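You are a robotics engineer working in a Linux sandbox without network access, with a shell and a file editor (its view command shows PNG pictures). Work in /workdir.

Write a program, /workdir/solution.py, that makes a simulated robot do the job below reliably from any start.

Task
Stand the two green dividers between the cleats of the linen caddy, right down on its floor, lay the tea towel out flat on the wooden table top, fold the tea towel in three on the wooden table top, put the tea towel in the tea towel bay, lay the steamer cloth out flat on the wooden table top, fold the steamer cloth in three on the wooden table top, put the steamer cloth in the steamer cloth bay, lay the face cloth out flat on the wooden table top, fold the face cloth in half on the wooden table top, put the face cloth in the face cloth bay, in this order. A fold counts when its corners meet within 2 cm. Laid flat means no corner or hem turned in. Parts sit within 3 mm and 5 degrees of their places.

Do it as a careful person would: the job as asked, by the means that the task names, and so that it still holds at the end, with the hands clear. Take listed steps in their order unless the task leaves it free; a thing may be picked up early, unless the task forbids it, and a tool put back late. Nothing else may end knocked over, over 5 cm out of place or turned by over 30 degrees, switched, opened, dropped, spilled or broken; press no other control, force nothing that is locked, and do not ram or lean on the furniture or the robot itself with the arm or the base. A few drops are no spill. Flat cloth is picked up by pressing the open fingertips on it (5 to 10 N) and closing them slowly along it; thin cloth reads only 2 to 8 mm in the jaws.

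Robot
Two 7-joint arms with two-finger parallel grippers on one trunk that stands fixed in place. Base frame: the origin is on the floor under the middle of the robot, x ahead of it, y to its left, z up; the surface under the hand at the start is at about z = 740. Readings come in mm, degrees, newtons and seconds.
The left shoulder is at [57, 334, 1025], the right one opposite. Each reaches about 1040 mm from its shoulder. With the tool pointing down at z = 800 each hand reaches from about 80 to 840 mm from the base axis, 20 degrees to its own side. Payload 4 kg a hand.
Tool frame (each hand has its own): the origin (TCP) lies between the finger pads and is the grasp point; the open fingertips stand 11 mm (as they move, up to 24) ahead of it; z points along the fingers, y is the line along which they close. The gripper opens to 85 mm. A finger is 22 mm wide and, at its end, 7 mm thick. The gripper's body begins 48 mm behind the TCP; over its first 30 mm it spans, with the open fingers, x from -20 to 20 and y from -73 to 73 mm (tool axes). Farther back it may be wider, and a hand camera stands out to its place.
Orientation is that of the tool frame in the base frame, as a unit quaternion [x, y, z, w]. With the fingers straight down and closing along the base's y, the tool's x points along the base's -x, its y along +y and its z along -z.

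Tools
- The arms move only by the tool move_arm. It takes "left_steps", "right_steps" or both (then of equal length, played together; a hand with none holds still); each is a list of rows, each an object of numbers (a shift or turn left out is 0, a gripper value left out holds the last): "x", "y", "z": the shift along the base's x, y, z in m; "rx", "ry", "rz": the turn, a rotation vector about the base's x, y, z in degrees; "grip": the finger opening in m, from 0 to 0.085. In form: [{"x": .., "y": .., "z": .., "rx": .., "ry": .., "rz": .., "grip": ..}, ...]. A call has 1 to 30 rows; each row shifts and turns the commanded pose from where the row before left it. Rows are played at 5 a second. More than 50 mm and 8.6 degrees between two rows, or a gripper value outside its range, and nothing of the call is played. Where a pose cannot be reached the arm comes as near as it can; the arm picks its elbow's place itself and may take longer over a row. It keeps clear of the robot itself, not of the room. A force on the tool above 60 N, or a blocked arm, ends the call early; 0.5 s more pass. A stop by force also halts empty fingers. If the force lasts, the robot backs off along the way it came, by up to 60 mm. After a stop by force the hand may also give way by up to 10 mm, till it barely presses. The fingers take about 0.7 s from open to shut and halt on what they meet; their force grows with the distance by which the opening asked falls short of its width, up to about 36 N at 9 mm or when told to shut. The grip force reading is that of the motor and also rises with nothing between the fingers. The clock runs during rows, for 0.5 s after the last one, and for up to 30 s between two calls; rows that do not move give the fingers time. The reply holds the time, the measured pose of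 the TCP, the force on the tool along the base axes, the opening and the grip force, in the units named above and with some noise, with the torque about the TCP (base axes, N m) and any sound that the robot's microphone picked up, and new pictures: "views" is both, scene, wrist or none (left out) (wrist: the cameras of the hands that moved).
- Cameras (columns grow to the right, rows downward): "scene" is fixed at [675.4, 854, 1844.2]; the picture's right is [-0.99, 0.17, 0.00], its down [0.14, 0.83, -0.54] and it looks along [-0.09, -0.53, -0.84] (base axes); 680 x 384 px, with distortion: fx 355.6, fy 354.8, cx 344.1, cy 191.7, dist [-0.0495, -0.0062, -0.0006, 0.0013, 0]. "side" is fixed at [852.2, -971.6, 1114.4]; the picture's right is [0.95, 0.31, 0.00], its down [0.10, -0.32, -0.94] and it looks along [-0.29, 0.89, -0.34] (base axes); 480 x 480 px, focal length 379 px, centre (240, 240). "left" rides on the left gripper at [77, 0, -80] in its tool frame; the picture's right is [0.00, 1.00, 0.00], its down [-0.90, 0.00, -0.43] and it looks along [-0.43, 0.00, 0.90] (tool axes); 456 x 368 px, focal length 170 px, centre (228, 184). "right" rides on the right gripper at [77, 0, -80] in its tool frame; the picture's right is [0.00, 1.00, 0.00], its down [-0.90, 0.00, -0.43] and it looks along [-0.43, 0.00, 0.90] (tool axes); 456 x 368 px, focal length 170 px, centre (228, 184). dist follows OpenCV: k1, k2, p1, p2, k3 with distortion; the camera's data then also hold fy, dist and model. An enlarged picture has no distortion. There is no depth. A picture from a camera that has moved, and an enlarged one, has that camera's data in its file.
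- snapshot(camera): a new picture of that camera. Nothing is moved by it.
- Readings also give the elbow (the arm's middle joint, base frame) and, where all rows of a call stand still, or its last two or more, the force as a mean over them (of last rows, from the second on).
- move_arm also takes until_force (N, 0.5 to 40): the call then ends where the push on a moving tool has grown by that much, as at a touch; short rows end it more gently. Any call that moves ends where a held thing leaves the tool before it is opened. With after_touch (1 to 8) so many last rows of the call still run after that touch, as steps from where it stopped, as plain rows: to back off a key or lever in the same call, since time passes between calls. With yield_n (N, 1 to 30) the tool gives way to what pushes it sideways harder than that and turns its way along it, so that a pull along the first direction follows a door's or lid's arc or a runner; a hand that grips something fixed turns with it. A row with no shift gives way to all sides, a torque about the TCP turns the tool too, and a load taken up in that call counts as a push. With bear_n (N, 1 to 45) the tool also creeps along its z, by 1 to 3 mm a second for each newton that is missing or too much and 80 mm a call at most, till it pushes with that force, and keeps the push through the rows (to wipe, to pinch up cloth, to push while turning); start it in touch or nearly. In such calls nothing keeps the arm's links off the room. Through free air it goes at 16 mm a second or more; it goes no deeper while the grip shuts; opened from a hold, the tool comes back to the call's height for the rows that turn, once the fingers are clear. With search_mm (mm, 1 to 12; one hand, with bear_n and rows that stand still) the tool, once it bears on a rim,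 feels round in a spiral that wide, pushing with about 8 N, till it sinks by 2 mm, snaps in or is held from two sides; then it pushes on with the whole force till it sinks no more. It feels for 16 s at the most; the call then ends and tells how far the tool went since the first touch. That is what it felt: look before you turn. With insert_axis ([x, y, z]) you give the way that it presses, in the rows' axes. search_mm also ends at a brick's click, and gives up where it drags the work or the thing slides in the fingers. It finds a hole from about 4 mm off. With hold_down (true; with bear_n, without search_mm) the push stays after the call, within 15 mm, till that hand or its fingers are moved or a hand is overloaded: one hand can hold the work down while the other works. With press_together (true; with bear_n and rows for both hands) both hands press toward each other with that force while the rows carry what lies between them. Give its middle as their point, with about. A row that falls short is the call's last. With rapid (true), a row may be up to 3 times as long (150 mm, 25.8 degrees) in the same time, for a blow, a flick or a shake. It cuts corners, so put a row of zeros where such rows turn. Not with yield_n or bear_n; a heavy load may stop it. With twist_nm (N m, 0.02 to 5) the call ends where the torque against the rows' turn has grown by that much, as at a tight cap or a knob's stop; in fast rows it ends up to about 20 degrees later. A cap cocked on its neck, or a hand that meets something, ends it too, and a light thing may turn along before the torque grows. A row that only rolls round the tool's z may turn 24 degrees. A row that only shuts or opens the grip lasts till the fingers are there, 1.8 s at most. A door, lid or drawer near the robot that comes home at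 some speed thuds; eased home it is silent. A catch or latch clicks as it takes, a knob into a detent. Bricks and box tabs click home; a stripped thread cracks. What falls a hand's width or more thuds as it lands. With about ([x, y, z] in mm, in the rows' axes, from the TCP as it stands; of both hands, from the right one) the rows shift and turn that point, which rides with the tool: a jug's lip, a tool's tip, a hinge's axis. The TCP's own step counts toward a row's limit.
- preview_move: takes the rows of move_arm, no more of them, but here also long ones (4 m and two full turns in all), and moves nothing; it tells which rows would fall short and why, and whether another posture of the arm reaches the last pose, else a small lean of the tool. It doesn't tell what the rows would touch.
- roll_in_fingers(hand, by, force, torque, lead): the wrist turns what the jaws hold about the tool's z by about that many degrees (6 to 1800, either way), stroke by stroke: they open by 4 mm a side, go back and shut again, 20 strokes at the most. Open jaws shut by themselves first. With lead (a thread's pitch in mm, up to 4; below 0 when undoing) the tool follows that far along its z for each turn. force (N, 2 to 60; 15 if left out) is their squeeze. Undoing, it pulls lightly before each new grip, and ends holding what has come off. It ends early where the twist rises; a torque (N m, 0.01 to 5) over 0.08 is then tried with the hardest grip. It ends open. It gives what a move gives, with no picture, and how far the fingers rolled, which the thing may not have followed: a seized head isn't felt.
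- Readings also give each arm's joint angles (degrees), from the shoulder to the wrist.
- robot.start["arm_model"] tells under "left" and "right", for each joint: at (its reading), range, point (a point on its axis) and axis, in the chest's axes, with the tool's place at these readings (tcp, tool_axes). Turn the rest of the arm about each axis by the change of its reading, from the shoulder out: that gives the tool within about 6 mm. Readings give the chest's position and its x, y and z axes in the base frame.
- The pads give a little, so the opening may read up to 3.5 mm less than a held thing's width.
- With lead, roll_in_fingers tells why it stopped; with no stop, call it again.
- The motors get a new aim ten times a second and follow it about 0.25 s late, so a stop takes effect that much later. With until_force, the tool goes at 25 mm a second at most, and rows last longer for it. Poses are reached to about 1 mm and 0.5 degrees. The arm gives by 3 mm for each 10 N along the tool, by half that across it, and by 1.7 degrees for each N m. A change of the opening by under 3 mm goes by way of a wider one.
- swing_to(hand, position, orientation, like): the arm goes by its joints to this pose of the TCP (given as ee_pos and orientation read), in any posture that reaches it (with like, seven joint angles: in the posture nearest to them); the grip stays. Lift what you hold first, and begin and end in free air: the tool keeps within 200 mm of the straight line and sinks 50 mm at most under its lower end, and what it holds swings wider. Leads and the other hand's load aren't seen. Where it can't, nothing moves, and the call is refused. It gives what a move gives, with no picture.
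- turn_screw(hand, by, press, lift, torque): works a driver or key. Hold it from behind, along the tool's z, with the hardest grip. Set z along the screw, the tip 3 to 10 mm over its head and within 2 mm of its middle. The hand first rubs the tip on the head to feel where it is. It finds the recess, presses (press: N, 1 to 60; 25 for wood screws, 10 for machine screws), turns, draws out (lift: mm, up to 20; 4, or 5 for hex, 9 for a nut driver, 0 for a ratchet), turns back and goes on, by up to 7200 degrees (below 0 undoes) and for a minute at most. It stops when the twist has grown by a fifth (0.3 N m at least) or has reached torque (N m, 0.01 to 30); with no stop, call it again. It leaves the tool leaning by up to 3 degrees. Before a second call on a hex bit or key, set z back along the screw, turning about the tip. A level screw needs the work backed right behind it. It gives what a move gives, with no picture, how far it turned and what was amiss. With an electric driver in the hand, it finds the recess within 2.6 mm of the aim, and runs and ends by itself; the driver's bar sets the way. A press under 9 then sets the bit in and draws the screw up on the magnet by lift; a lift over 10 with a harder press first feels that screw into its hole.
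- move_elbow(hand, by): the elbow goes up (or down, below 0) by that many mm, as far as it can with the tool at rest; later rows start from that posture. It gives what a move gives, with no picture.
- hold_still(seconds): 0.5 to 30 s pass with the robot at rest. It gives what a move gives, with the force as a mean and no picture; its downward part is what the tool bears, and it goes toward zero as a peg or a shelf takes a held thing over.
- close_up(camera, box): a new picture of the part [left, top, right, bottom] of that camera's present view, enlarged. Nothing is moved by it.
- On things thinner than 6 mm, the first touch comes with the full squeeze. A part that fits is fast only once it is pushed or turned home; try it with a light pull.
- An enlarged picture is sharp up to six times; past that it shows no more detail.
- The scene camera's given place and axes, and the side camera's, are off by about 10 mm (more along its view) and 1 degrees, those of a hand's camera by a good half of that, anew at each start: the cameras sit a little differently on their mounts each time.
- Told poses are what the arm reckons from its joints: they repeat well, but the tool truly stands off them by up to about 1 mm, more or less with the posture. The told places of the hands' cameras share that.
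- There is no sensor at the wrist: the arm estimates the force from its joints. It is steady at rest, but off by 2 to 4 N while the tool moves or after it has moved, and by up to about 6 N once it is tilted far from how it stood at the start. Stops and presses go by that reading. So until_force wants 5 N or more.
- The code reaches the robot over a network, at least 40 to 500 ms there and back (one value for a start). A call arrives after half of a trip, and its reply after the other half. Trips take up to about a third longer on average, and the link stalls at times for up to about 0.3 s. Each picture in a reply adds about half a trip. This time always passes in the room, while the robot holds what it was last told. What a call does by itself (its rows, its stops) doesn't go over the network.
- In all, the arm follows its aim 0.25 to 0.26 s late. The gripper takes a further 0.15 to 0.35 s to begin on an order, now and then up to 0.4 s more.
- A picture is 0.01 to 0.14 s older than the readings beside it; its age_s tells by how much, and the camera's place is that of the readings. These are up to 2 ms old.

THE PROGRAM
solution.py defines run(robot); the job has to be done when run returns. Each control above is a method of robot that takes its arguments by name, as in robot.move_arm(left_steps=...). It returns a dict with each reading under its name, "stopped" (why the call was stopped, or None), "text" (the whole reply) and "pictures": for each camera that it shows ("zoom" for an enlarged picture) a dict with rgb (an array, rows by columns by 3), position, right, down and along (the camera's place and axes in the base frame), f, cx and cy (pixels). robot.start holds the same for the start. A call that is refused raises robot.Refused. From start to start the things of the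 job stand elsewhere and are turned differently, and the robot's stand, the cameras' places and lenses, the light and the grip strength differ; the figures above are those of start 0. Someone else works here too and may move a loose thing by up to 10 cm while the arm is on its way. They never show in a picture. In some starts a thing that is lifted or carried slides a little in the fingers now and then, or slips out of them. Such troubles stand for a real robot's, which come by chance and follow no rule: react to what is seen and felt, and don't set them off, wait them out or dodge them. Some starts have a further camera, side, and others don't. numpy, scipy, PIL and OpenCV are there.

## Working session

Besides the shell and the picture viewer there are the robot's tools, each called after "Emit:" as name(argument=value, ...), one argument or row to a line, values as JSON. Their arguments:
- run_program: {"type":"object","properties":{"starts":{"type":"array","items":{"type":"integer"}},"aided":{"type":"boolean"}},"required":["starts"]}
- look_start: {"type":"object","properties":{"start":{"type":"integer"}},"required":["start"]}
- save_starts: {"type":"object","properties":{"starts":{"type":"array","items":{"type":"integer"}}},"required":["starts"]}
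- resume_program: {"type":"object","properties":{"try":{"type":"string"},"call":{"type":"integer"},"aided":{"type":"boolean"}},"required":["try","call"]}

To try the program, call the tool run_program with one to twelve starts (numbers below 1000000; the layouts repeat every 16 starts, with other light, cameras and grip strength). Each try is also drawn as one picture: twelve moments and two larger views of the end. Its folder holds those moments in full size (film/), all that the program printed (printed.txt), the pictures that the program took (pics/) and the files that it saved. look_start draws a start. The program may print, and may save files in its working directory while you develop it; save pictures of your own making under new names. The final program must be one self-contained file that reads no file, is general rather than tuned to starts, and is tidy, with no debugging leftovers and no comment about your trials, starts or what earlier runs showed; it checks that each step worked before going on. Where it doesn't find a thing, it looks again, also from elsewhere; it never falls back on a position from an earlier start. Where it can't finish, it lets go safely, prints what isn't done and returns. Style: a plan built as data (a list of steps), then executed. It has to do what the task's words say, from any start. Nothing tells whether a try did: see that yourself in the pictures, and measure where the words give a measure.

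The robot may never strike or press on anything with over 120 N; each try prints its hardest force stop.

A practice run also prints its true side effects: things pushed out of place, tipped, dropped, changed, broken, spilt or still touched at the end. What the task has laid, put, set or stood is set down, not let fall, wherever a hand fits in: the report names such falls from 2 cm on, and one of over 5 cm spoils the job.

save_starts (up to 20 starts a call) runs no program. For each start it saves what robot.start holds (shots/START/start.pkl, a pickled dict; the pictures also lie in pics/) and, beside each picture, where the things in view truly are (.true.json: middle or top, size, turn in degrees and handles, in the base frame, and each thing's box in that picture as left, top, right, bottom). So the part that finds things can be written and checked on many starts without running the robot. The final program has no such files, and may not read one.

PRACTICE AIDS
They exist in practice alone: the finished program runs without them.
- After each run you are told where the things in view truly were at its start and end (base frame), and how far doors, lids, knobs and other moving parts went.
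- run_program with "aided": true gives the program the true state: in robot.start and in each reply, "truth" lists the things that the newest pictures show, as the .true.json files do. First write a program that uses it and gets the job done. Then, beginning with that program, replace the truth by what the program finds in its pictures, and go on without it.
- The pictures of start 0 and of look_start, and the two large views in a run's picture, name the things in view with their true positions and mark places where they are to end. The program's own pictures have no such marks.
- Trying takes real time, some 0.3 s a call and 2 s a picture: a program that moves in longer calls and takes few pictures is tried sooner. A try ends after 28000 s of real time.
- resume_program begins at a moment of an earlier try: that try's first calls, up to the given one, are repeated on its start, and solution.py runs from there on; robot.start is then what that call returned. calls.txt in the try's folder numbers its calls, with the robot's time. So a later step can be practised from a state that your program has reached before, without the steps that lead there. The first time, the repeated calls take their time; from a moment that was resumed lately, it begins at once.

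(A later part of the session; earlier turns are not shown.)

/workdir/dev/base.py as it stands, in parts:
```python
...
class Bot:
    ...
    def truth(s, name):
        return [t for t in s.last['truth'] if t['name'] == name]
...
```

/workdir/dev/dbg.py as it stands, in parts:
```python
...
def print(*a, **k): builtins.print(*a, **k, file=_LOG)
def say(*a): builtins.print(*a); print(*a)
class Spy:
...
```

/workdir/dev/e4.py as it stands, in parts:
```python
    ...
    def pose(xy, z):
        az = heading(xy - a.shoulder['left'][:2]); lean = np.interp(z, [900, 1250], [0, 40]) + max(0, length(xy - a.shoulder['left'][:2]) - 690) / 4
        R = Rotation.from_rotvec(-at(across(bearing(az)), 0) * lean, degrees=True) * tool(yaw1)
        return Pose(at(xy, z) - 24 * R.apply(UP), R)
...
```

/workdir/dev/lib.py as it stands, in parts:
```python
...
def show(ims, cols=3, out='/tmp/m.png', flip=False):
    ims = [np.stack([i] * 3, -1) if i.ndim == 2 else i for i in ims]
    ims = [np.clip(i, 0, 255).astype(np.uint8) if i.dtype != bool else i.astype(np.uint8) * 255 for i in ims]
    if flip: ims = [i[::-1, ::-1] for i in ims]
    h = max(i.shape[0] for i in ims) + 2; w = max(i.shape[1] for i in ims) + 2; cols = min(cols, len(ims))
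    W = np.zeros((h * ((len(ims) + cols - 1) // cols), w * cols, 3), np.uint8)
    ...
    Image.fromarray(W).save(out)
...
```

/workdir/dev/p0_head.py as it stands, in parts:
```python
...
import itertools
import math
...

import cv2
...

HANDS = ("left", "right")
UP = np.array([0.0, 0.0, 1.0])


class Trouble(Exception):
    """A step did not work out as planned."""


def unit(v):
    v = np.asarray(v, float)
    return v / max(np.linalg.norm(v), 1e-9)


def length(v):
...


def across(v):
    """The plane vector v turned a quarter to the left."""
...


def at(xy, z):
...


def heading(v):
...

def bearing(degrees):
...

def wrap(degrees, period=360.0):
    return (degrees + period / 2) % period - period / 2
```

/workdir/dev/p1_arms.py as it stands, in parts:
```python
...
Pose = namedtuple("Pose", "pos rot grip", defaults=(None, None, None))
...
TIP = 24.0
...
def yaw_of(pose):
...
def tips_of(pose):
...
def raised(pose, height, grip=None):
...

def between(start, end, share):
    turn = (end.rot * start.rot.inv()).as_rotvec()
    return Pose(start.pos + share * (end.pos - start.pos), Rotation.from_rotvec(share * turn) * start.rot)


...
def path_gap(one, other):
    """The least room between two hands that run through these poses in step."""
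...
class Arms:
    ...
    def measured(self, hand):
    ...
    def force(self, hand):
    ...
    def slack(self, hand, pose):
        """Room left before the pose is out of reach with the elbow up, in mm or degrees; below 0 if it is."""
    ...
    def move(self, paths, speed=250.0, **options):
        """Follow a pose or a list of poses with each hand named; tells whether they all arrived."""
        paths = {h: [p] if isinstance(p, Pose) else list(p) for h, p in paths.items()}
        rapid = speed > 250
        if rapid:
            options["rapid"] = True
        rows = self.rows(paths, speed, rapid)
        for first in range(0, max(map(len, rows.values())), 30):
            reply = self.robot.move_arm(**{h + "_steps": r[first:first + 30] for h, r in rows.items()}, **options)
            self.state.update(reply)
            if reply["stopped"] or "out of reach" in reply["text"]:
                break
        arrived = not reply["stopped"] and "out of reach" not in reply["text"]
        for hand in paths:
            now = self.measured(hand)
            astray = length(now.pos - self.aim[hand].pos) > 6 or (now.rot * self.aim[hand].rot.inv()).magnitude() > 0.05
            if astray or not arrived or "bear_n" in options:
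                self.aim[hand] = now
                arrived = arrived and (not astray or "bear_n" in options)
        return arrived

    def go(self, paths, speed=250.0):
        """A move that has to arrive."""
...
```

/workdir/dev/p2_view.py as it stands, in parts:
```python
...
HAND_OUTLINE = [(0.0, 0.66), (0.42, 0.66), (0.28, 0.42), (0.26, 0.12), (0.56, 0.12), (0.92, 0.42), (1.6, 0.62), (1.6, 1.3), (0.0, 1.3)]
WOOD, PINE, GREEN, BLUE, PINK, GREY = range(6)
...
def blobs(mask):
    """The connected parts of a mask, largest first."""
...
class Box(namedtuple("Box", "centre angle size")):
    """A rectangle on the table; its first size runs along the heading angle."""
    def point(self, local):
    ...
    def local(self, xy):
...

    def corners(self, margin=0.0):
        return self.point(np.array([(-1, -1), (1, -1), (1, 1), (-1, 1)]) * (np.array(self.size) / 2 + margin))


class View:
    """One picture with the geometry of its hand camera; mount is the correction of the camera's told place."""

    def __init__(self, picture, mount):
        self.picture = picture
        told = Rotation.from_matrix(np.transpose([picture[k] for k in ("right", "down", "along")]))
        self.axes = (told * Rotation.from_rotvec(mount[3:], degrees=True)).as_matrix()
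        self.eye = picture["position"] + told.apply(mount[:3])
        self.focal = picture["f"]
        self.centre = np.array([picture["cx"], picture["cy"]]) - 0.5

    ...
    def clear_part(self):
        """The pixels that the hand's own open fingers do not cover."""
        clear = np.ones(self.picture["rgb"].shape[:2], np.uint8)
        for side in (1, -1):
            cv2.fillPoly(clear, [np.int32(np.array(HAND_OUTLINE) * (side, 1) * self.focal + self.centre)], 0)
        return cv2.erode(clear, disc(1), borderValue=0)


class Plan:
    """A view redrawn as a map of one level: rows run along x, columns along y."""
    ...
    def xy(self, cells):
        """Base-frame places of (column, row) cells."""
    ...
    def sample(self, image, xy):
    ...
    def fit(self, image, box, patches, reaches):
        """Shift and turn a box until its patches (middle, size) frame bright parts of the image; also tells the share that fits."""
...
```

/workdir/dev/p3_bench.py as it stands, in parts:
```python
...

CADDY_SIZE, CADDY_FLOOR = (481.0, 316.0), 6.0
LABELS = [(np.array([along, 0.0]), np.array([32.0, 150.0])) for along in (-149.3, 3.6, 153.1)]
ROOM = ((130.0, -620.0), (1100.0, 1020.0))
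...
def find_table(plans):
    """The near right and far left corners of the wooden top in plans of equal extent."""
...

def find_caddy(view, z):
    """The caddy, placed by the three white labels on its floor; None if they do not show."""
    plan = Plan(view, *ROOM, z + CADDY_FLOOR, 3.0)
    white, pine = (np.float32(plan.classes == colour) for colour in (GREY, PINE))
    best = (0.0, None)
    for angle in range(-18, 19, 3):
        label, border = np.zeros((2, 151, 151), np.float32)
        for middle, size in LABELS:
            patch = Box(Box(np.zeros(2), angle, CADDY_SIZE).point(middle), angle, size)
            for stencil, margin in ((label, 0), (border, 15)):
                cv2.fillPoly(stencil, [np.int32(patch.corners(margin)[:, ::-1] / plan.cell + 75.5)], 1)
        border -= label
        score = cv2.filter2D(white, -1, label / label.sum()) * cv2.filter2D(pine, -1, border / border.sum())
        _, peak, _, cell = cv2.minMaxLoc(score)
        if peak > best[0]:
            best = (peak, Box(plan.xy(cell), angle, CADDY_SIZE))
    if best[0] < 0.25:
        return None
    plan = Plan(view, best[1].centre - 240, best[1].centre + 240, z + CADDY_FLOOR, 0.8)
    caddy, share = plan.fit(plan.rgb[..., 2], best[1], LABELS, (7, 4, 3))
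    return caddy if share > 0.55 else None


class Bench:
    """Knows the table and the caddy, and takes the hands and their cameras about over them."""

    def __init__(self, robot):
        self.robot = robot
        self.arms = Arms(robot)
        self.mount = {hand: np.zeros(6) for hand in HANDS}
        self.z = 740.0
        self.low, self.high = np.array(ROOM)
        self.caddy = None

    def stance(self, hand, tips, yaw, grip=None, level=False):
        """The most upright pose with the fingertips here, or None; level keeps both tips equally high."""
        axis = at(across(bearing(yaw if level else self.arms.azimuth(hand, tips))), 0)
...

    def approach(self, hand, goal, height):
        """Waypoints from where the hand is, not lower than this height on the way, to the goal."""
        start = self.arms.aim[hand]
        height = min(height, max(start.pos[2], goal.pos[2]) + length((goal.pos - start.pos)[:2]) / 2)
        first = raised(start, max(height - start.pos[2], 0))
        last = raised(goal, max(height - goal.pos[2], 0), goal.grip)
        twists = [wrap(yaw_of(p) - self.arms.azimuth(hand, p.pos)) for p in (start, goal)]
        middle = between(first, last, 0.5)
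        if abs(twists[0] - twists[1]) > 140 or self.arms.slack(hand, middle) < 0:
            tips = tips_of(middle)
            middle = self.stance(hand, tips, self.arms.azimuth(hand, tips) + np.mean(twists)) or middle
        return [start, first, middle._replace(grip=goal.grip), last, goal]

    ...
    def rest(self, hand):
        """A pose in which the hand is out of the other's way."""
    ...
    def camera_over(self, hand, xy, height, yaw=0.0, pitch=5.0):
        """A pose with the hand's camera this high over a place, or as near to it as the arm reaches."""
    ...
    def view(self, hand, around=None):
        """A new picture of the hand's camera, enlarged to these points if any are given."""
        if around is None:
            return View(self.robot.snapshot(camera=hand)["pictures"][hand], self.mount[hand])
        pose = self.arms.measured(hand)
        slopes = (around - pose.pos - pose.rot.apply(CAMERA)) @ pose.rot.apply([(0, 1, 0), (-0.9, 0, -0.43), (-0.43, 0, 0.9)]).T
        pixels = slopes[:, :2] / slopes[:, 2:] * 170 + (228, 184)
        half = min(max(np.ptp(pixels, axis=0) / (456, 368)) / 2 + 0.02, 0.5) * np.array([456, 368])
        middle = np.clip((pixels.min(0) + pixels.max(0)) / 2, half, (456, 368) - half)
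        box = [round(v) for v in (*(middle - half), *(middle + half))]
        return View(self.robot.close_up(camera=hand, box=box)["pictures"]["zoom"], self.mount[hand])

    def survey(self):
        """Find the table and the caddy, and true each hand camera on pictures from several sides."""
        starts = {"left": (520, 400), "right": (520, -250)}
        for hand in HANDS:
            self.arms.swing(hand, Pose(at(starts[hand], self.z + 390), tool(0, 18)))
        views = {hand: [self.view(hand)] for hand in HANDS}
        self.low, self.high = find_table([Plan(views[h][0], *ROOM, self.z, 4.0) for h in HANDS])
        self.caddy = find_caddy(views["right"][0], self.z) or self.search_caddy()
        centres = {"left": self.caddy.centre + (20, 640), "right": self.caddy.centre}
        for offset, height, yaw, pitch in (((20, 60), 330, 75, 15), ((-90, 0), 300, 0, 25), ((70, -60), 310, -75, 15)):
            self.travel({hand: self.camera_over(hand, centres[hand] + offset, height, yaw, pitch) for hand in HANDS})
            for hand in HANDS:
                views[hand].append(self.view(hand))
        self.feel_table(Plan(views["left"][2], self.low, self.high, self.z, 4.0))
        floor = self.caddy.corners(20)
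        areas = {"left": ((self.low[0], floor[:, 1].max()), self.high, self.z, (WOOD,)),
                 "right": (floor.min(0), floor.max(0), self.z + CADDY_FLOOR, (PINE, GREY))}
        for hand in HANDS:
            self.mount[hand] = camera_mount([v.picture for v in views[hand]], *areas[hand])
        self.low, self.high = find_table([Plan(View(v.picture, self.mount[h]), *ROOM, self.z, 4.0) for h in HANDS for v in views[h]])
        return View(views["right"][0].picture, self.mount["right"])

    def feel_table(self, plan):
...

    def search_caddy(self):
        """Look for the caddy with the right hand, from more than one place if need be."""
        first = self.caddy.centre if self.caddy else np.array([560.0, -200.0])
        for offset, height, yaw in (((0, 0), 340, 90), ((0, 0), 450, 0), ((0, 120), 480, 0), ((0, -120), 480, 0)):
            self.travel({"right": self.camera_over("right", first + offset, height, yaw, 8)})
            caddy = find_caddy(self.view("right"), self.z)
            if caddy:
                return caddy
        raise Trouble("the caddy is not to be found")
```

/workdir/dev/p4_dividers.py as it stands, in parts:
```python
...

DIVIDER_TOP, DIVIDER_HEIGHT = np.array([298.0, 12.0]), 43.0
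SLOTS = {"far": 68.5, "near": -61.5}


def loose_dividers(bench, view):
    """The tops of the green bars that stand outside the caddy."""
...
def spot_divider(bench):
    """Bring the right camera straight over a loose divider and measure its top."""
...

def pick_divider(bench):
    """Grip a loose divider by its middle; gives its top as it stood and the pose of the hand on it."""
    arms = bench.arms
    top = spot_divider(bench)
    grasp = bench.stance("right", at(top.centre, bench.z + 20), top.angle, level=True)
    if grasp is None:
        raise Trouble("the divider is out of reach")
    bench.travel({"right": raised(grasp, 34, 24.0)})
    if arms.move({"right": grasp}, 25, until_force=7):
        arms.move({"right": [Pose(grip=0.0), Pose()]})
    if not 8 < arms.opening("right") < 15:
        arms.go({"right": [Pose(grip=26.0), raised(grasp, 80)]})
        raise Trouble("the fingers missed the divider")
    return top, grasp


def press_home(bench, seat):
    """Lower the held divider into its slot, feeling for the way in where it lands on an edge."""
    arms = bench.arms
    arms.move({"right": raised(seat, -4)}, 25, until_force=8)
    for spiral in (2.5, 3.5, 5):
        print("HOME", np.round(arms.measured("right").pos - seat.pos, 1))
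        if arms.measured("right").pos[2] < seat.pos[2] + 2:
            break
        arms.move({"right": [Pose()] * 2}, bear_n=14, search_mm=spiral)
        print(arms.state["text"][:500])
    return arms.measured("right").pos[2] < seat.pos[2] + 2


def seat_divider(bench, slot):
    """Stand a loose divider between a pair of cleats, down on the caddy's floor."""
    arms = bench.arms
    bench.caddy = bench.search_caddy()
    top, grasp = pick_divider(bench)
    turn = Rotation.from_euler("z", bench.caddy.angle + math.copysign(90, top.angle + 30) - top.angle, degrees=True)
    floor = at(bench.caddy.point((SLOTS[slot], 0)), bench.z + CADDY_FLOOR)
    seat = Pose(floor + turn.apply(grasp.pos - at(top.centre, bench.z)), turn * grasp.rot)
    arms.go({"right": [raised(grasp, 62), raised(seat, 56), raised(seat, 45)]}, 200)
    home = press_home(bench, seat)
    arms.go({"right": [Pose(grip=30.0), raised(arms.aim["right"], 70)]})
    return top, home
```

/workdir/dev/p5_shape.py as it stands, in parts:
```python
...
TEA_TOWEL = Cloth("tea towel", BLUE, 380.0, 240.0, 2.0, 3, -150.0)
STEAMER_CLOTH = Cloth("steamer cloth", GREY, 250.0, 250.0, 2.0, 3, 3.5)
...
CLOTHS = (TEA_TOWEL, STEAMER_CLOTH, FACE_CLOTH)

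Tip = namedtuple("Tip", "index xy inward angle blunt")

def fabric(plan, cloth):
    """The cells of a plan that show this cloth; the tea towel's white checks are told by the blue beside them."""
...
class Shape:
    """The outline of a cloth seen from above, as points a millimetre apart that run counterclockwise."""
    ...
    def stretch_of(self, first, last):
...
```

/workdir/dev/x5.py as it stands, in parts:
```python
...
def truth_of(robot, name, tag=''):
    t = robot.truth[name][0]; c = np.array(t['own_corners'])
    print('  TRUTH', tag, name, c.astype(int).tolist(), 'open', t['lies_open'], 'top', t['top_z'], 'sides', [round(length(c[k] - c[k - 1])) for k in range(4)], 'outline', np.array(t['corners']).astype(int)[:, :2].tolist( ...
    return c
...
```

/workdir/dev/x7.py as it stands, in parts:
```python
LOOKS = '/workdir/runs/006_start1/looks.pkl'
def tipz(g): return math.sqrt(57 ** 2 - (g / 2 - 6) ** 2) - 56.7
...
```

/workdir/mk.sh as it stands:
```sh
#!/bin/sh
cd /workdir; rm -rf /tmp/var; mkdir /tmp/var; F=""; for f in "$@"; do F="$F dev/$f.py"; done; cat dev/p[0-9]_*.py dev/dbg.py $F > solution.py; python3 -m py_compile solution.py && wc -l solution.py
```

```bash
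cd /workdir; python3 - <<'E'
s=open('dev/p0_head.py').read()
s=s.replace('''def unit(v):''','''class Undone(Trouble):
    """A cloth is no longer flat or folded, so its steps start over."""


def unit(v):''')
s=s.replace('''def wrap(degrees''','''def turned(v, degrees):
    cos, sin = bearing(degrees)
    return cos * v + sin * across(v)


def wrap(degrees''')
open('dev/p0_head.py','w').write(s)

s=open('dev/p1_arms.py').read()
a=s.index('        arrived = not reply["stopped"]'); b=s.index('    def go(')
s=s[:a]+'''        astray = any(length(self.measured(hand).pos - self.aim[hand].pos) > 20 for hand in paths) and "bear_n" not in options
        self.aim.update({hand: self.measured(hand) for hand in paths})
        return not (reply["stopped"] or "out of reach" in reply["text"] or astray)

'''+s[b:]
s+='''
    def settle(self, hand, pose):
        """Close in on a pose as exactly as the arm allows."""
        for _ in range(3):
            self.go({hand: [pose, Pose()]}, 100)
            if length(self.aim[hand].pos - pose.pos) < 0.7:
                break
'''
s=s.replace('''def between(start''','''def pivoted(pose, point, axis, degrees):
    """The pose turned about an axis through a point."""
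    turn = Rotation.from_rotvec(degrees * np.asarray(axis), degrees=True)
    return Pose(point + turn.apply(pose.pos - point), turn * pose.rot, pose.grip)


def shifted(pose, shift):
    return pose._replace(pos=pose.pos + shift)


def between(start''')
open('dev/p1_arms.py','w').write(s)

s=open('dev/p2_view.py').read()
s=s.replace('''    def corners(self, margin=0.0):''','''    def holds(self, xy, margin=0.0):
        return np.all(np.abs(self.local(xy)) < np.array(self.size) / 2 + margin, axis=-1)

    def corners(self, margin=0.0):''')
open('dev/p2_view.py','w').write(s)

s=open('dev/p3_bench.py').read()
a=s.index('CADDY_SIZE, CADDY_FLOOR'); b=s.index('ROOM = ')
s=s[:a]+'''CADDY_SIZE, CADDY_FLOOR, CADDY_RIM, CLEAT_HEIGHT = (481.0, 316.0), 6.0, 45.0, 20.0
DIVIDER_TOP, DIVIDER_HEIGHT = np.array([298.0, 12.0]), 43.0
SLOTS = {"far": 68.5, "near": -61.5}
Marks = namedtuple("Marks", "colour height patches")
LABELS = Marks(GREY, CADDY_FLOOR, [(np.array([along, 0.0]), np.array([32.0, 150.0])) for along in (-149.3, 3.6, 153.1)])
SEATED_DIVIDERS = Marks(GREEN, CADDY_FLOOR + DIVIDER_HEIGHT, [(np.array([along, 0.0]), DIVIDER_TOP[::-1]) for along in SLOTS.values()])
'''+s[b:]
a=s.index('def find_caddy'); b=s.index('class Bench')
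s=s[:a]+'''def find_caddy(view, z, marks):
    """The caddy, placed by the white labels on its floor or by the dividers in it; None if they do not show."""
    plan = Plan(view, *ROOM, z + marks.height, 3.0)
    marked = np.float32(plan.classes == marks.colour)
    ground = np.float32(plan.classes == PINE if marks is LABELS else plan.seen & (plan.classes != marks.colour))
    best = (0.0, None)
    for angle in range(-18, 19, 2):
        inner, border = np.zeros((2, 151, 151), np.float32)
        for middle, size in marks.patches:
            patch = Box(turned(middle, angle), angle, size)
            for stencil, margin in ((inner, 0), (border, 15)):
                cv2.fillPoly(stencil, [np.int32(patch.corners(margin)[:, ::-1] / plan.cell + 75.5)], 1)
        border -= inner
        score = cv2.filter2D(marked, -1, inner / inner.sum()) * cv2.filter2D(ground, -1, border / border.sum())
        _, peak, _, cell = cv2.minMaxLoc(score)
        if peak > best[0]:
            best = (peak, Box(plan.xy(cell), angle, CADDY_SIZE))
    if best[0] < (0.25 if marks is LABELS else 0.45):
        return None
    plan = Plan(view, best[1].centre - 240, best[1].centre + 240, z + marks.height, 0.8)
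    if marks is LABELS:
        caddy, share = plan.fit(plan.rgb[..., 2], best[1], marks.patches, (7, 4, 3))
        return caddy if share > 0.55 else None
    return plan.fit(plan.classes == GREEN, best[1], marks.patches, (14, 12))[0]


'''+s[b:]
s=s.replace('find_caddy(views["right"][0], self.z) or self.search_caddy()','find_caddy(views["right"][0], self.z, LABELS) or self.search_caddy(LABELS)')
s=s.replace('def search_caddy(self):','def search_caddy(self, marks):').replace('find_caddy(self.view("right"), self.z)','find_caddy(self.view("right"), self.z, marks)')
s=s.replace('''        self.low, self.high = find_table([Plan(View(v.picture, self.mount[h]), *ROOM, self.z, 4.0) for h in HANDS for v in views[h]])
        return View(views["right"][0].picture, self.mount["right"])
''','''        self.low, self.high = find_table([Plan(View(v.picture, self.mount[h]), *ROOM, self.z, 4.0) for h in HANDS for v in views[h]])
''')
s=s.replace('''        self.caddy = None

''','''        self.caddy = None
        self.last_lay = {}

''',1)
s=s.replace('''    def approach(self''','''    def on_table(self, xy, margin):
        """Whether a place is on the table and this far from the caddy."""
        return bool(np.all((self.low + 4 < xy) & (xy < self.high - 4))) and not self.caddy.holds(xy, margin)

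    def approach(self''')
open('dev/p3_bench.py','w').write(s)

s=open('dev/p4_dividers.py').read()
s=s.replace('''DIVIDER_TOP, DIVIDER_HEIGHT = np.array([298.0, 12.0]), 43.0
SLOTS = {"far": 68.5, "near": -61.5}


''','')
a=s.index('def pick_divider')
s=s[:a]+'''def pick_divider(bench):
    """Grip a loose divider by its middle; gives its top as it stood and the pose of the hand on it."""
    arms = bench.arms
    top = spot_divider(bench)
    grasp = bench.stance("right", at(top.centre, bench.z + 24), top.angle, level=True)
    if grasp is None:
        raise Trouble("the divider is out of reach")
    bench.travel({"right": raised(grasp, 30, 26.0)})
    arms.settle("right", raised(grasp, 26))
    if not still_there(bench, top):
        raise Trouble("the divider has been moved")
    if arms.move({"right": grasp}, 25, until_force=7):
        arms.settle("right", grasp)
        grasp = arms.measured("right")
        arms.move({"right": [Pose(grip=0.0), Pose()]})
    if not 8 < arms.opening("right") < 15:
        arms.go({"right": [Pose(grip=26.0), raised(grasp, 80)]})
        raise Trouble("the fingers missed the divider")
    return top, grasp


def still_there(bench, top):
    """Whether the half of the divider that the hand's camera sees is where it was measured."""
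    frame = top.corners(40)
    plan = Plan(bench.view("right"), frame.min(0), frame.max(0), bench.z + DIVIDER_HEIGHT)
    bar = np.isin(plan.classes, (GREEN, GREY))
    shown = [plan.sample(bar, top.point([[(along, aside) for along in np.linspace(*span, 12)]])).mean()
             for span, aside in (((40, 135), 0), ((40, 135), 14), ((40, 135), -14), ((160, 168), 0))]
    return shown[0] > 0.9 and max(shown[1:3]) < 0.6 and shown[3] < 0.9


def way_into_slot(bench, seat, floor):
    """Poses that feel the held divider in: one end against the wall, then its lower edge against the cleats."""
    lengthwise, sideways = (at(bearing(bench.caddy.angle + turn), 0) for turn in (90, 0))
    rim, half = CADDY_RIM - CADDY_FLOOR, DIVIDER_TOP[1] / 2
    slanted = pivoted(seat, floor, sideways, -2.2)
    poses = [shifted(slanted, shift * lengthwise + height * UP) for shift, height in ((-4, rim + 12), (-4, rim), (3, rim), (2, rim))]
    floor = floor + 2 * lengthwise
    level = shifted(seat, 2 * lengthwise)
    poses += [raised(level, rim - 2), raised(level, CLEAT_HEIGHT + 9)]
    options = []
    for side, lean in itertools.product((-1, 1), (20, 14)):
        leaning = pivoted(level, floor + side * half * sideways, lengthwise, side * lean)
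        steps = [(leaning, -3.5, 7), (leaning, -3.5, -2), (leaning, 2, -2), (leaning, 1.6, -2), (level, 1.8, -2), (level, 1.8, -5)]
        steps = [shifted(pose, side * shift * sideways + (CLEAT_HEIGHT + height) * UP) for pose, shift, height in steps]
        options.append((min(bench.arms.slack("right", steps[0]), 10) + lean / 10, steps))
    return poses + max(options, key=lambda option: option[0])[1]


def seat_divider(bench, slot):
    """Stand a loose divider between a pair of cleats, down on the caddy's floor."""
    arms = bench.arms
    bench.caddy = bench.search_caddy(LABELS)
    top, grasp = pick_divider(bench)
    turn = Rotation.from_euler("z", bench.caddy.angle + math.copysign(90, top.angle + 30) - top.angle, degrees=True)
    floor = at(bench.caddy.point((SLOTS[slot], 0)), bench.z + CADDY_FLOOR)
    seat = Pose(floor + turn.apply(grasp.pos - at(top.centre, bench.z)), turn * grasp.rot)
    entry, *way = way_into_slot(bench, seat, floor)
    if arms.move({"right": [raised(grasp, 62), raised(entry, 6), entry]}, 200):
        arms.settle("right", entry)
        if all(arms.move({"right": pose}, 25, until_force=12) for pose in way):
            arms.move({"right": raised(way[-1], -CLEAT_HEIGHT)}, 20, until_force=14)
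    seated = arms.measured("right").pos[2] < seat.pos[2] + 2 and arms.opening("right") > 8
    if not seated and arms.opening("right") > 8:
        arms.go({"right": [raised(arms.aim["right"], entry.pos[2] + 6 - arms.aim["right"].pos[2]), raised(grasp, 62), raised(grasp, 14)]}, 200)
        arms.move({"right": raised(grasp, -3)}, 25, until_force=7)
    arms.go({"right": [Pose(grip=30.0), raised(arms.aim["right"], 70)]})
    if not seated:
        raise Trouble("the divider did not go down between the cleats")
'''
open('dev/p4_dividers.py','w').write(s)
E
cat >> dev/p5_shape.py <<'E'

    @cached_property
    def frame(self):
        """The four corners, counterclockwise, at which straight lines along the outline's sides meet."""
        corners = cv2.boxPoints(cv2.minAreaRect(np.float32(self.outline))).astype(float)
        corners = corners[np.argsort([heading(corner - self.centre) for corner in corners])]
        for reach in (25, 8):
            lines = []
            for start, end in zip(corners, np.roll(corners, -1, 0)):
                way = unit(end - start)
                along, aside = ((self.outline - start) @ np.transpose([way, across(way)])).T
                side = self.outline[(np.abs(aside) < reach) & (along > 12) & (along < length(end - start) - 12)]
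                line = cv2.fitLine(np.float32(side), cv2.DIST_L1, 0, 0.01, 0.01).ravel() if len(side) > 30 else np.r_[way, start]
                lines.append(np.r_[across(line[:2]), -across(line[:2]) @ line[2:]])
            meetings = np.cross(np.roll(lines, 1, 0), lines)
            corners = meetings[:, :2] / meetings[:, 2:]
        return corners

    @cached_property
    def sides(self):
        """The length of the frame from each corner to the next."""
        return np.linalg.norm(np.roll(self.frame, -1, 0) - self.frame, axis=1)

    def size_errors(self, long, short):
        """How much longer each side of the frame is than that of a rectangle of this size."""
        return min((self.sides - size for size in ((long, short) * 2, (short, long) * 2)), key=length)

    def nearest_point(self, xy):
        return self.outline[np.argmin(np.linalg.norm(self.outline - xy, axis=1))]

    def depth(self, xy):
        """How far inside the outline each place lies; below 0 outside."""
        inside, outside = (cv2.distanceTransform(np.uint8(mask), cv2.DIST_L2, 5) for mask in (self.mask, ~self.mask))
        cells = np.clip(np.int32(np.round(self.plan.cells(xy))), 0, np.array(self.mask.shape[::-1]) - 1)
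        return (inside - outside)[cells[..., 1], cells[..., 0]] * self.plan.cell


def cloth_on_table(bench, plan, cloth):
    """The largest patch of this cloth in a plan, the caddy left out; None if there is none to speak of."""
    mask = next(blobs(fabric(plan, cloth) & ~plan.inside(bench.caddy.corners(3))), None)
    return Shape(plan, mask) if mask is not None and mask.sum() * plan.cell ** 2 > 4000 else None


def overview(bench, place, height=470.0):
    bench.travel({"left": bench.camera_over("left", place + (45, 0), height), "right": bench.rest("right")})
    return Plan(bench.view("left"), bench.low + 4, bench.high - 4, bench.z, 2.0)


def find_cloth(bench, cloth, place=None):
    """Bring the left camera over a cloth and give its shape."""
    lookouts = [bench.caddy.point(p) for p in ((40, 560), (100, 760), (150, 330), (-100, 400))]
    place = lookouts.pop(0) if place is None else place
    for _ in range(8):
        shape = cloth_on_table(bench, overview(bench, place), cloth)
        if shape is None and not lookouts:
            break
        if shape is None:
            place = lookouts.pop(0)
            continue
        low, high = np.maximum(shape.outline.min(0) - 45, bench.low + 4), np.minimum(shape.outline.max(0) + 45, bench.high - 4)
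        if length((low + high) / 2 - place) < 75:
            view = bench.view("left", np.insert(Box((low + high) / 2, 0.0, high - low).corners(), 2, bench.z, 1))
            shape = cloth_on_table(bench, Plan(view, low, high, bench.z + cloth.thickness, 0.8), cloth)
            if shape:
                return shape
        place = (low + high) / 2
    raise Trouble("the %s is not to be found on the table" % cloth.name)


def has_moved(bench, cloth, shape, hand, rise):
    """Whether the camera of a hand that hovers over a cloth sees it elsewhere; rise is how high the cloth may stand."""
    view = bench.view(hand)
    plan = Plan(view, np.maximum(view.eye[:2] - 190, bench.low + 6), np.minimum(view.eye[:2] + 190, bench.high - 6), shape.plan.z, 2.0)
    wrong = 0
    for mask, sign in ((plan.classes == WOOD, 1), (fabric(plan, cloth) & ~plan.inside(bench.caddy.corners(60)), -1)):
        places = plan.places(mask)
        leeway = 8 + rise * np.linalg.norm(places - view.eye[:2], axis=1) / (view.eye[2] - bench.z - rise)
        wrong += (sign * shape.depth(places) > leeway).sum() * plan.cell ** 2
    return wrong > 500
E
python3 - <<'E'
s=open('/workdir/dev/p2_view.py').read()
s=s.replace('''    def __init__(self, picture, mount):
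        self.picture = picture''','''    def __init__(self, picture, mount, opening=85.0):
        self.picture, self.opening = picture, opening''')
s=s.replace('''        """The pixels that the hand's own open fingers do not cover."""
        clear = np.ones(self.picture["rgb"].shape[:2], np.uint8)
        for side in (1, -1):
            cv2.fillPoly(clear, [np.int32(np.array(HAND_OUTLINE) * (side, 1) * self.focal + self.centre)], 0)''','''        """The pixels that the hand's own fingers do not cover."""
        clear = np.ones(self.picture["rgb"].shape[:2], np.uint8)
        outline = np.array(HAND_OUTLINE if self.opening > 80 else [(0.0, 0.08), (0.56, 0.08), *HAND_OUTLINE[5:]])
        for side in (1, -1):
            cv2.fillPoly(clear, [np.int32(outline * (side, 1) * self.focal + self.centre)], 0)''')
open('/workdir/dev/p2_view.py','w').write(s)
s=open('/workdir/dev/p3_bench.py').read()
s=s.replace('["pictures"][hand], self.mount[hand])','["pictures"][hand], self.mount[hand], self.arms.opening(hand))')
open('/workdir/dev/p3_bench.py','w').write(s)
E
cat > dev/p6_grip.py <<'E'


# ---------------------------------------------------------------- holding cloth

Hold = namedtuple("Hold", "xy inward")
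Bite = namedtuple("Bite", "opening tilt swivel")
Station = namedtuple("Station", "xy z turn span", defaults=(0.0, None))


def finger_reach(opening):
    """How far the fingertips stand ahead of where they are when shut; they swing on links."""
    return math.sqrt(57 ** 2 - (opening / 2 - 6) ** 2) - 56.7


class Finger:
    """One hand's part in a grip. The inner finger stays on the hold; the outer one closes toward it, lower by the bite's tilt."""

    def __init__(self, bench, hand, hold, yaw, bite, middle):
        self.bench, self.hand, self.hold, self.yaw, self.bite = bench, hand, hold, yaw, bite
        self.offset = hold.xy - middle
        closing = across(bearing(yaw))
        self.inward = closing * np.sign(closing @ hold.inward)
        self.shut = bench.stance(hand, at(hold.xy, bench.z), yaw, level=True)

    def fits(self, shape):
        """Whether both fingertips come down on the table, clear of the caddy and of other cloths."""
        places = self.hold.xy - np.outer((0, 0.5, 1), self.inward) * (self.bite.opening + 4)
        other = (shape.plan.sample(np.isin(shape.plan.classes, (BLUE, PINK, GREY)), places[None])[0] > 0.5) & (shape.depth(places) < -5)
        return self.shut is not None and not other.any() and all(self.bench.on_table(xy, 24) for xy in places)

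    def on_table(self, opening):
        """The pose in which the lower fingertip touches the table at this opening."""
        cos, sin = bearing(self.bite.tilt)
        tilted = pivoted(self.shut, tips_of(self.shut), at(across(self.inward), 0), -self.bite.tilt)
        return Pose(tilted.pos + at(-self.inward * cos * opening / 2, (opening / 2 + 7) * abs(sin) + finger_reach(opening)), tilted.rot, float(opening))

    def carrying(self, station):
        offset = self.offset if station.span is None else unit(self.offset) * station.span / 2
        return self.bench.stance(self.hand, at(station.xy + turned(offset, station.turn), self.bench.z + station.z), self.yaw + station.turn)

    def strain(self, poses, route):
        """A cost for leaning and twisting the hand; None if the wrist cannot follow the route."""
        if any(pose is None for pose in poses):
            return None
        turns = [0, 0] + [station.turn for station in route]
        twists = [self.yaw + turn - self.bench.arms.azimuth(self.hand, pose.pos) for turn, pose in zip(turns, poses)]
        leans = [math.degrees(math.acos(min(-pose.rot.apply(UP)[2], 1))) for pose in (self.shut, poses[-1])]
        return None if np.abs(twists).max() > 150 else 1.5 * leans[0] + 0.4 * leans[1] + 0.1 * np.abs(twists).max()


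def finger_options(bench, shape, hand, hold, bite, middle, route):
    """The ways in which a hand can take a hold and follow a route, as (cost, finger, poses)."""
    options = []
    for swivel, side in itertools.product({0, bite.swivel / 2, -bite.swivel / 2, bite.swivel, -bite.swivel}, (90, -90)):
        azimuth = bench.arms.azimuth(hand, hold.xy)
        finger = Finger(bench, hand, hold, azimuth + wrap(heading(hold.inward) + swivel + side - azimuth), bite, middle)
        if finger.fits(shape) and abs(finger.yaw + route[-1].turn - bench.arms.azimuth(hand, route[-1].xy)) < 170:
            poses = [finger.on_table(bite.opening), finger.on_table(0), *map(finger.carrying, route)]
            strain = finger.strain(poses, route)
            if strain is not None:
                options.append((strain + 0.6 * abs(swivel), finger, poses))
    return options


def choose_grip(bench, shape, holds, bite, routes):
    """The easiest way to take these holds and follow one of the (cost, stations) routes; None if there is none."""
    middle = np.mean([hold.xy for hold in holds], 0)
    best, best_cost = None, math.inf
    for (route_cost, route), hands in itertools.product(routes, itertools.permutations(HANDS, len(holds))):
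        leftward = (holds[0].xy - holds[-1].xy) * (1 if hands[0] == "left" else -1)
        crossed = any(turned(unit(leftward), turn)[1] < -0.25 for turn in [0] + [station.turn for station in route])
        if crossed or route_cost > best_cost:
            continue
        for choice in itertools.product(*(finger_options(bench, shape, hand, hold, bite, middle, route) for hand, hold in zip(hands, holds))):
            costs, fingers, paths = zip(*choice)
            if route_cost + sum(costs) < best_cost and (len(holds) == 1 or path_gap(*paths) > 8):
                best, best_cost = Grip(bench, fingers, route, route_cost + sum(costs)), route_cost + sum(costs)
    return best


class Grip:
    """One or two hands that pinch a cloth and take it along a route."""

    def __init__(self, bench, fingers, route, cost):
        self.bench, self.arms, self.route, self.cost = bench, bench.arms, route, cost
        self.fingers = {finger.hand: finger for finger in fingers}
        self.opening = fingers[0].bite.opening

    def hover(self, opening):
        goals = {hand: self.bench.rest(hand) for hand in HANDS}
        self.bench.travel(goals | {hand: raised(f.on_table(opening), 60, opening) for hand, f in self.fingers.items()})

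    def stroke(self, openings, height, force):
        """Press the fingertips on the cloth and slide them through these openings."""
        arms = self.arms
        arms.move({hand: raised(f.on_table(openings[0]), height) for hand, f in self.fingers.items()}, 120)
        for _ in range(4):
            arms.move({hand: [Pose()] * 5 for hand in self.fingers}, bear_n=force)
            if min(arms.force(hand)[2] for hand in self.fingers) > 0.6 * force:
                break
        arms.move({hand: [Pose(arms.aim[hand].pos + f.on_table(opening).pos - f.on_table(openings[0]).pos + at(f.inward, 0) * k / 50, None, opening)
                          for k, opening in enumerate(openings[1:], 1)] for hand, f in self.fingers.items()}, bear_n=force)

    def take(self, cloth, shape, rise):
        """Pinch the cloth, unless it has been moved; lets go again if a hand comes up empty."""
        self.hover(self.opening)
        if any(has_moved(self.bench, cloth, shape, hand, rise) for hand in self.fingers):
            raise Trouble("the %s has been moved" % cloth.name)
        self.stroke([*np.arange(self.opening, 3.9, -5.0), 0.0, 0.0, 0.0], 2 + 1.5 * cloth.thickness, 7)
        self.arms.move({hand: raised(self.arms.aim[hand], 12, 0.0) for hand in self.fingers}, 60)
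        if not self.holding():
            self.let_go()
            raise Trouble("the fingers missed the %s" % cloth.name)

    def holding(self):
        return all(self.arms.opening(hand) > 0.5 for hand in self.fingers)

    def span(self):
        return length(np.subtract(*(tips_of(self.arms.measured(hand)) for hand in self.fingers)))

    def paths(self, stations):
        paths = {hand: [f.carrying(station) for station in stations] for hand, f in self.fingers.items()}
        return None if any(pose is None for path in paths.values() for pose in path) else paths

    def carry(self, stations, speed):
        """Go through the stations; if that fails or a hand loses its hold, put the cloth down on the table."""
        paths = self.paths(stations)
        if not (paths and self.arms.move(paths, speed) and self.holding()):
            self.put_down()
            raise Undone("the cloth could not be carried: %s" % (self.arms.state["stopped"] or "it slipped or was out of reach"))

    def stretch(self, station, most):
        """Draw the hands apart till the cloth is taut between them; gives the span that leaves it so."""
        paths = self.paths([station._replace(span=most)])
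        if paths and not self.arms.move(paths, 16, until_force=6):
            return self.span() - 5
        return self.span()

    def put_down(self):
        """Lower whatever is held to the middle of the table, the hands staying as they are to each other."""
        tips = np.mean([tips_of(self.arms.aim[hand]) for hand in self.fingers], 0)
        goal = work_area(self.bench).centre - (60, 0)
        for height in (max(tips[2], self.bench.z + 150), self.bench.z + 12):
            paths = {}
            for hand in self.fingers:
                now = self.arms.aim[hand]
                others = np.mean([tips_of(self.arms.aim[h]) for h in self.fingers], 0)
                place = at(goal + (tips_of(now) - others)[:2], height)
                paths[hand] = self.bench.stance(hand, place, yaw_of(now)) or Pose(place - TIP * now.rot.apply(UP), now.rot)
            self.arms.move(paths, 200)
        self.let_go()

    def let_go(self, way=(0.0, 0.0)):
        """Open the fingers, easing the pinched edge over along this way, and lift the hands clear."""
        now = {hand: self.arms.aim[hand] for hand in self.fingers}
        self.arms.move({hand: [Pose(grip=22.0), shifted(pose, at(way, 1)), shifted(pose, at(way, 70))] for hand, pose in now.items()}, 120)


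def work_area(bench):
    """The stretch of table beside the caddy that both hands reach."""
    near, right = max(bench.low[0] + 30, 335.0), bench.caddy.corners()[:, 1].max() + 60
    return Box(np.array([near + 210, right + 135]), 0.0, (420.0, 270.0))
E
cat > dev/p7_cloth.py <<'E'


# ---------------------------------------------------------------- laying out, folding and stowing

Lay = namedtuple("Lay", "centre held corners")
AHEAD = np.array([1.0, 0.0])
CORNER_DEPTH, CORNER_TILT, EASE = 30.0, 2.5, 4.0


def descent(end, way, hang, turn, span=None, floor=0.0, drag=30.0):
    """Stations that let a cloth hanging this long down while drawing it out along a way, the fingers stopping at end."""
    return [Station(end - way * (hang + drag) * back, floor + z, turn, span)
            for back, z in ((1, hang + 14), (0.9, hang - 10), (0.65, 0.66 * hang), (0.15, 0.13 * hang + 4), (0, 8))]


def ascent(middle, top):
    """Stations that lift a cloth from where it was pinched and bring it to the top station."""
    return [Station(middle, min(90, 0.5 * top.z)),
            Station(middle + 0.15 * (top.xy - middle), 0.8 * top.z, top.turn / 3),
            Station(middle + 0.6 * (top.xy - middle), top.z, top.turn * 2 / 3), top._replace(span=None)]


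def hang_routes(middle, body, lays):
    """Routes that lift a cloth whose body lies this way from the fingers and lay it by one of the (cost, end, way, hang) lays."""
    routes = []
    for cost, end, way, hang in lays:
        shortest = wrap(heading(-way) - heading(body))
        for turn in (shortest, shortest - math.copysign(360, shortest)):
            if abs(turn) < 215:
                down = descent(end, way, hang, turn)
                routes.append((cost + 0.1 * abs(turn), ascent(middle, down[0]) + down))
    return routes


def cornerness(shape, lay):
    """For each tip of the outline, how likely it is one of the cloth's own corners."""
    likely = np.array([0.65 * math.exp(-((tip.angle - 88) / 17) ** 2) for tip in shape.tips])
    places = np.array([tip.xy for tip in shape.tips])
    if lay and length(shape.centre - lay.centre) < 130:
        distances = np.linalg.norm(places[:, None] - lay.held, axis=-1)
        if distances.min(0).max() < 45:
            trailing = distances.sum(1).argmax()
            likely[trailing] = 0.7 + likely[trailing] / 2
            for k, corner in zip(distances.argmin(0), lay.corners):
                likely[k] = max(likely[k], 0.9 * corner)
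    return likely


def corner_hold(tip, cloth, deeper):
    return Hold(tip.xy + tip.inward * (CORNER_DEPTH + cloth.thickness - 2 + deeper), tip.inward)


def corner_bite(cloth, deeper):
    return Bite(CORNER_DEPTH + cloth.thickness + 6 + deeper, CORNER_TILT + (cloth.thickness - 2) / 2, 40)


def hem_candidates(shape, cloth, likely):
    """Pairs of tips that may be the ends of one hem, as (score, first, second), the best first."""
    pairs = []
    for (i, a), (j, b) in itertools.permutations(enumerate(shape.tips), 2):
        chord, run = length(b.xy - a.xy), (b.index - a.index) % len(shape.outline)
        if 105 < chord < cloth.length + 10 and run < 1.7 * chord and max(likely[i], likely[j]) > 0.55:
            bulge = np.abs((shape.stretch_of(a.index, a.index + run) - a.xy) @ across(unit(b.xy - a.xy))).max()
            straight = math.exp(-(bulge / (0.12 * chord)) ** 2)
            whole = max(weight * math.exp(-((chord - side + 6) / 16) ** 2) for side, weight in ((cloth.width, 1), (cloth.length, 0.5)))
            reach = min(chord / cloth.width, 1) - 0.5 * (chord > cloth.width + 10)
            pairs.append((likely[i] + likely[j] + 0.5 * straight + 0.5 * whole * (0.4 + 0.6 * straight) + 0.7 * reach, i, j))
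    return sorted(pairs, reverse=True)


def hang_by_tip(bench, cloth, shape, deeper, lays):
    """Lift the cloth by its likeliest corner and draw it out on the table; its lowest point, a corner, trails."""
    likely = cornerness(shape, bench.last_lay.get(cloth))
    best = (-math.inf, None, 0.0)
    for k in np.argsort(-likely):
        score = 150 * likely[k] + 0.2 * length(shape.tips[k].xy - shape.centre)
        if score > best[0]:
            hold = corner_hold(shape.tips[k], cloth, deeper)
            routes = [(cost + abs(skew) / 3, route) for skew in (0, 50, -50) for cost, route in hang_routes(hold.xy, turned(hold.inward, skew), lays)]
            grip = choose_grip(bench, shape, [hold], corner_bite(cloth, deeper), routes)
            if grip and score - grip.cost > best[0]:
                best = (score - grip.cost, grip, likely[k])
    _, grip, corner = best
    if grip is None:
        raise Trouble("no tip of the %s is in reach" % cloth.name)
    grip.take(cloth, shape, 45)
    grip.carry(grip.route[:4], 250)
    grip.carry(grip.route[4:], 200)
    end, way = grip.route[-1].xy, unit(grip.route[-1].xy - grip.route[-2].xy)
    grip.let_go(EASE * way)
    bench.last_lay[cloth] = Lay(end - way * diagonal(cloth) * 0.53, np.array([end + 10 * way]), [corner > 0.7])


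def diagonal(cloth):
    return math.hypot(cloth.length, cloth.width) - 15


def hang_by_hem(bench, cloth, shape, deeper):
    """Lift the cloth by two tips of one hem, draw that taut and lay the cloth out; False if no such hem is in reach."""
    likely = cornerness(shape, bench.last_lay.get(cloth))
    area, hang = work_area(bench), cloth.length - 10
    lays = [(0, area.point((22 - area.size[0] / 2, 0)), -AHEAD, hang), (10, area.point((hang + 10 - area.size[0] / 2, 0)), AHEAD, hang)]
    best = (-math.inf, None, ())
    for score, i, j in hem_candidates(shape, cloth, likely)[:6]:
        if score > max(best[0], 1.9):
            holds = [corner_hold(shape.tips[k], cloth, deeper) for k in (i, j)]
            routes = hang_routes((holds[0].xy + holds[1].xy) / 2, across(unit(holds[1].xy - holds[0].xy)), lays)
            grip = choose_grip(bench, shape, holds, corner_bite(cloth, deeper), routes)
            if grip and score - grip.cost / 400 > best[0]:
                best = (score - grip.cost / 400, grip, (i, j))
    _, grip, pair = best
    if grip is None:
        return False
    grip.take(cloth, shape, 35)
    grip.carry(grip.route[:4], 250)
    span = grip.stretch(grip.route[3], cloth.length + 10)
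    aside = np.array([0.0, max(span + 30 - area.size[1], 0) / 2])
    down = [station._replace(xy=station.xy + aside, span=span) for station in grip.route[4:]]
    grip.carry(down if grip.paths(down) else grip.route[4:], 200)
    end, way = down[-1].xy, unit(down[-1].xy - down[-2].xy)
    held = np.array([tips_of(bench.arms.aim[hand])[:2] + 10 * way for hand in grip.fingers])
    grip.let_go(EASE * way)
    whole = min(abs(span + 25 - side) for side in (cloth.width, cloth.length)) < 20
    bench.last_lay[cloth] = Lay(end - way * hang / 2, held, [whole or likely[k] > 0.7 for k in pair])
    return True


def turned_in(shape):
    """Where the outline falls short of its frame, as (depth, hold for a stroke outward), the deepest first."""
    faults = []
    for k, corner in enumerate(shape.frame):
        way, back = (unit(shape.frame[(k + step) % 4] - corner) for step in (1, -1))
        inward = unit(way + back)
        depth = ((shape.outline - corner) @ inward).min()
        faults.append((depth, Hold(corner + inward * (2 * depth + 20), inward)))
        side = corner + np.outer(np.arange(35, shape.sides[k] - 35, 5), way)
        if len(side):
            depths = -shape.depth(side)
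            faults.append((depths.max(), Hold(side[depths.argmax()] + across(way) * (2 * depths.max() + 20), across(way))))
    return sorted(faults, key=lambda fault: -fault[0])


def is_flat(shape, cloth):
    errors = shape.size_errors(cloth.length, cloth.width)
    return np.abs(errors).max() < 12 and shape.area > 0.94 * cloth.length * cloth.width and turned_in(shape)[0][0] < 7


def smooth(bench, cloth, shape):
    """Pin the cloth with one finger and stroke what is turned in outward with the other; False if that will not do."""
    depth, hold = turned_in(shape)[0]
    if not 7 <= depth < 32 or np.abs(shape.size_errors(cloth.length, cloth.width)).max() > 18:
        return False
    bite = Bite(min(2 * depth + 26, 84.0), -1.5, 20)
    grip = choose_grip(bench, shape, [hold], bite, [(0, [Station(hold.xy, 50)])])
    if grip:
        grip.hover(0.0)
        grip.stroke(np.linspace(0, bite.opening, round(bite.opening / 6)), 1 + cloth.thickness, 6)
        bench.arms.go({hand: raised(bench.arms.aim[hand], 60) for hand in grip.fingers})
    return bool(grip)


def make_room(bench, cloth):
    """Move the other cloths out of the work area, each to the freest lane of the table; gives the place of this cloth."""
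    area = work_area(bench)
    for _ in range(5):
        plan = overview(bench, bench.caddy.point((40, 560)), 500)
        shapes = {c: shape for c in CLOTHS if (shape := cloth_on_table(bench, plan, c))}
        in_the_way = [c for c in shapes if c is not cloth and area.holds(plan.places(shapes[c].mask), 20).sum() * plan.cell ** 2 > 800]
        if not in_the_way:
            return shapes[cloth].centre if cloth in shapes else None
        other, lays = in_the_way[0], []
        taken = sum(shape.mask for c, shape in shapes.items() if c is not other)
        for y in np.arange(bench.high[1] - 110, area.centre[1] + 270, -30):
            end = np.array([bench.low[0] + 70 + diagonal(other), y])
            lane = end - np.array([(0, 0), (0.7, 0.36), (1, 0), (0.7, -0.36)]) * diagonal(other)
            lays.append(((taken * plan.inside(lane)).sum() * plan.cell ** 2 / 100, end, AHEAD, diagonal(other)))
        hang_by_tip(bench, other, find_cloth(bench, other, shapes[other].centre), 4 * next(bench.tries), sorted(lays, key=lambda lay: lay[0])[:2])
    raise Trouble("there is no room on the table")


def lay_flat(bench, cloth):
    """Hang and draw out the cloth, by one tip or by a hem, and smooth it, till it lies flat."""
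    place, strokes, hems = make_room(bench, cloth), 0, 0
    area = work_area(bench)
    for _ in range(24):
        shape = find_cloth(bench, cloth, place)
        if is_flat(shape, cloth):
            return
        if strokes < 4 and smooth(bench, cloth, shape):
            place, strokes = shape.centre, strokes + 1
            continue
        deeper, strokes = 4 * next(bench.tries), 0
        if hems < 4 and hang_by_hem(bench, cloth, shape, deeper):
            hems += 1
        else:
            hems = 0
            hang_by_tip(bench, cloth, shape, deeper, [(0, area.point((diagonal(cloth) + 15 - area.size[0] / 2, 0)), AHEAD, diagonal(cloth))])
        place = bench.last_lay[cloth].centre
    raise Trouble("the %s would not lie flat" % cloth.name)


def fold(bench, cloth):
    """Pinch a crease across the cloth and draw it over: from a third to the far hem, or from the middle till both halves trail."""
    shape = find_cloth(bench, cloth, bench.place)
    if not is_flat(shape, cloth):
        raise Undone("the %s no longer lies flat" % cloth.name)
    bite, grips = Bite(28.0 + 2 * cloth.thickness, 0.0, 0), []
    for k in range(4):
        a, b, c, d = np.roll(shape.frame, -k, 0)
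        way, run = unit(c + d - a - b), length(c + d - a - b) / 2
        if run > cloth.length - 30:
            inset, ridge = 14 * unit(b - a), bite.opening / 2
            holds = [Hold(start + (end - start) / cloth.layers + side * inset + ridge * way, way) for start, end, side in ((a, d, 1), (b, c, -1))]
            middle = (holds[0].xy + holds[1].xy) / 2
            if cloth.layers == 3:
                travel = (c + d) / 2 - ridge * way - middle
                route = [Station(middle + share * travel, 8 + rise * length(travel))
                         for share, rise in ((0.2, 0.2), (0.4, 0.38), (0.6, 0.38), (0.85, 0.18), (0.97, 0.05), (1, 0))]
            else:
                route = [Station(middle - ridge * way, run / 4)] + descent(middle + way * (run / 2 - 2 * ridge), way, run / 2 - ridge, 0.0, floor=cloth.thickness)
            grip = choose_grip(bench, shape, holds, bite, [(20 * (1 + way[0]), route)])
            if grip:
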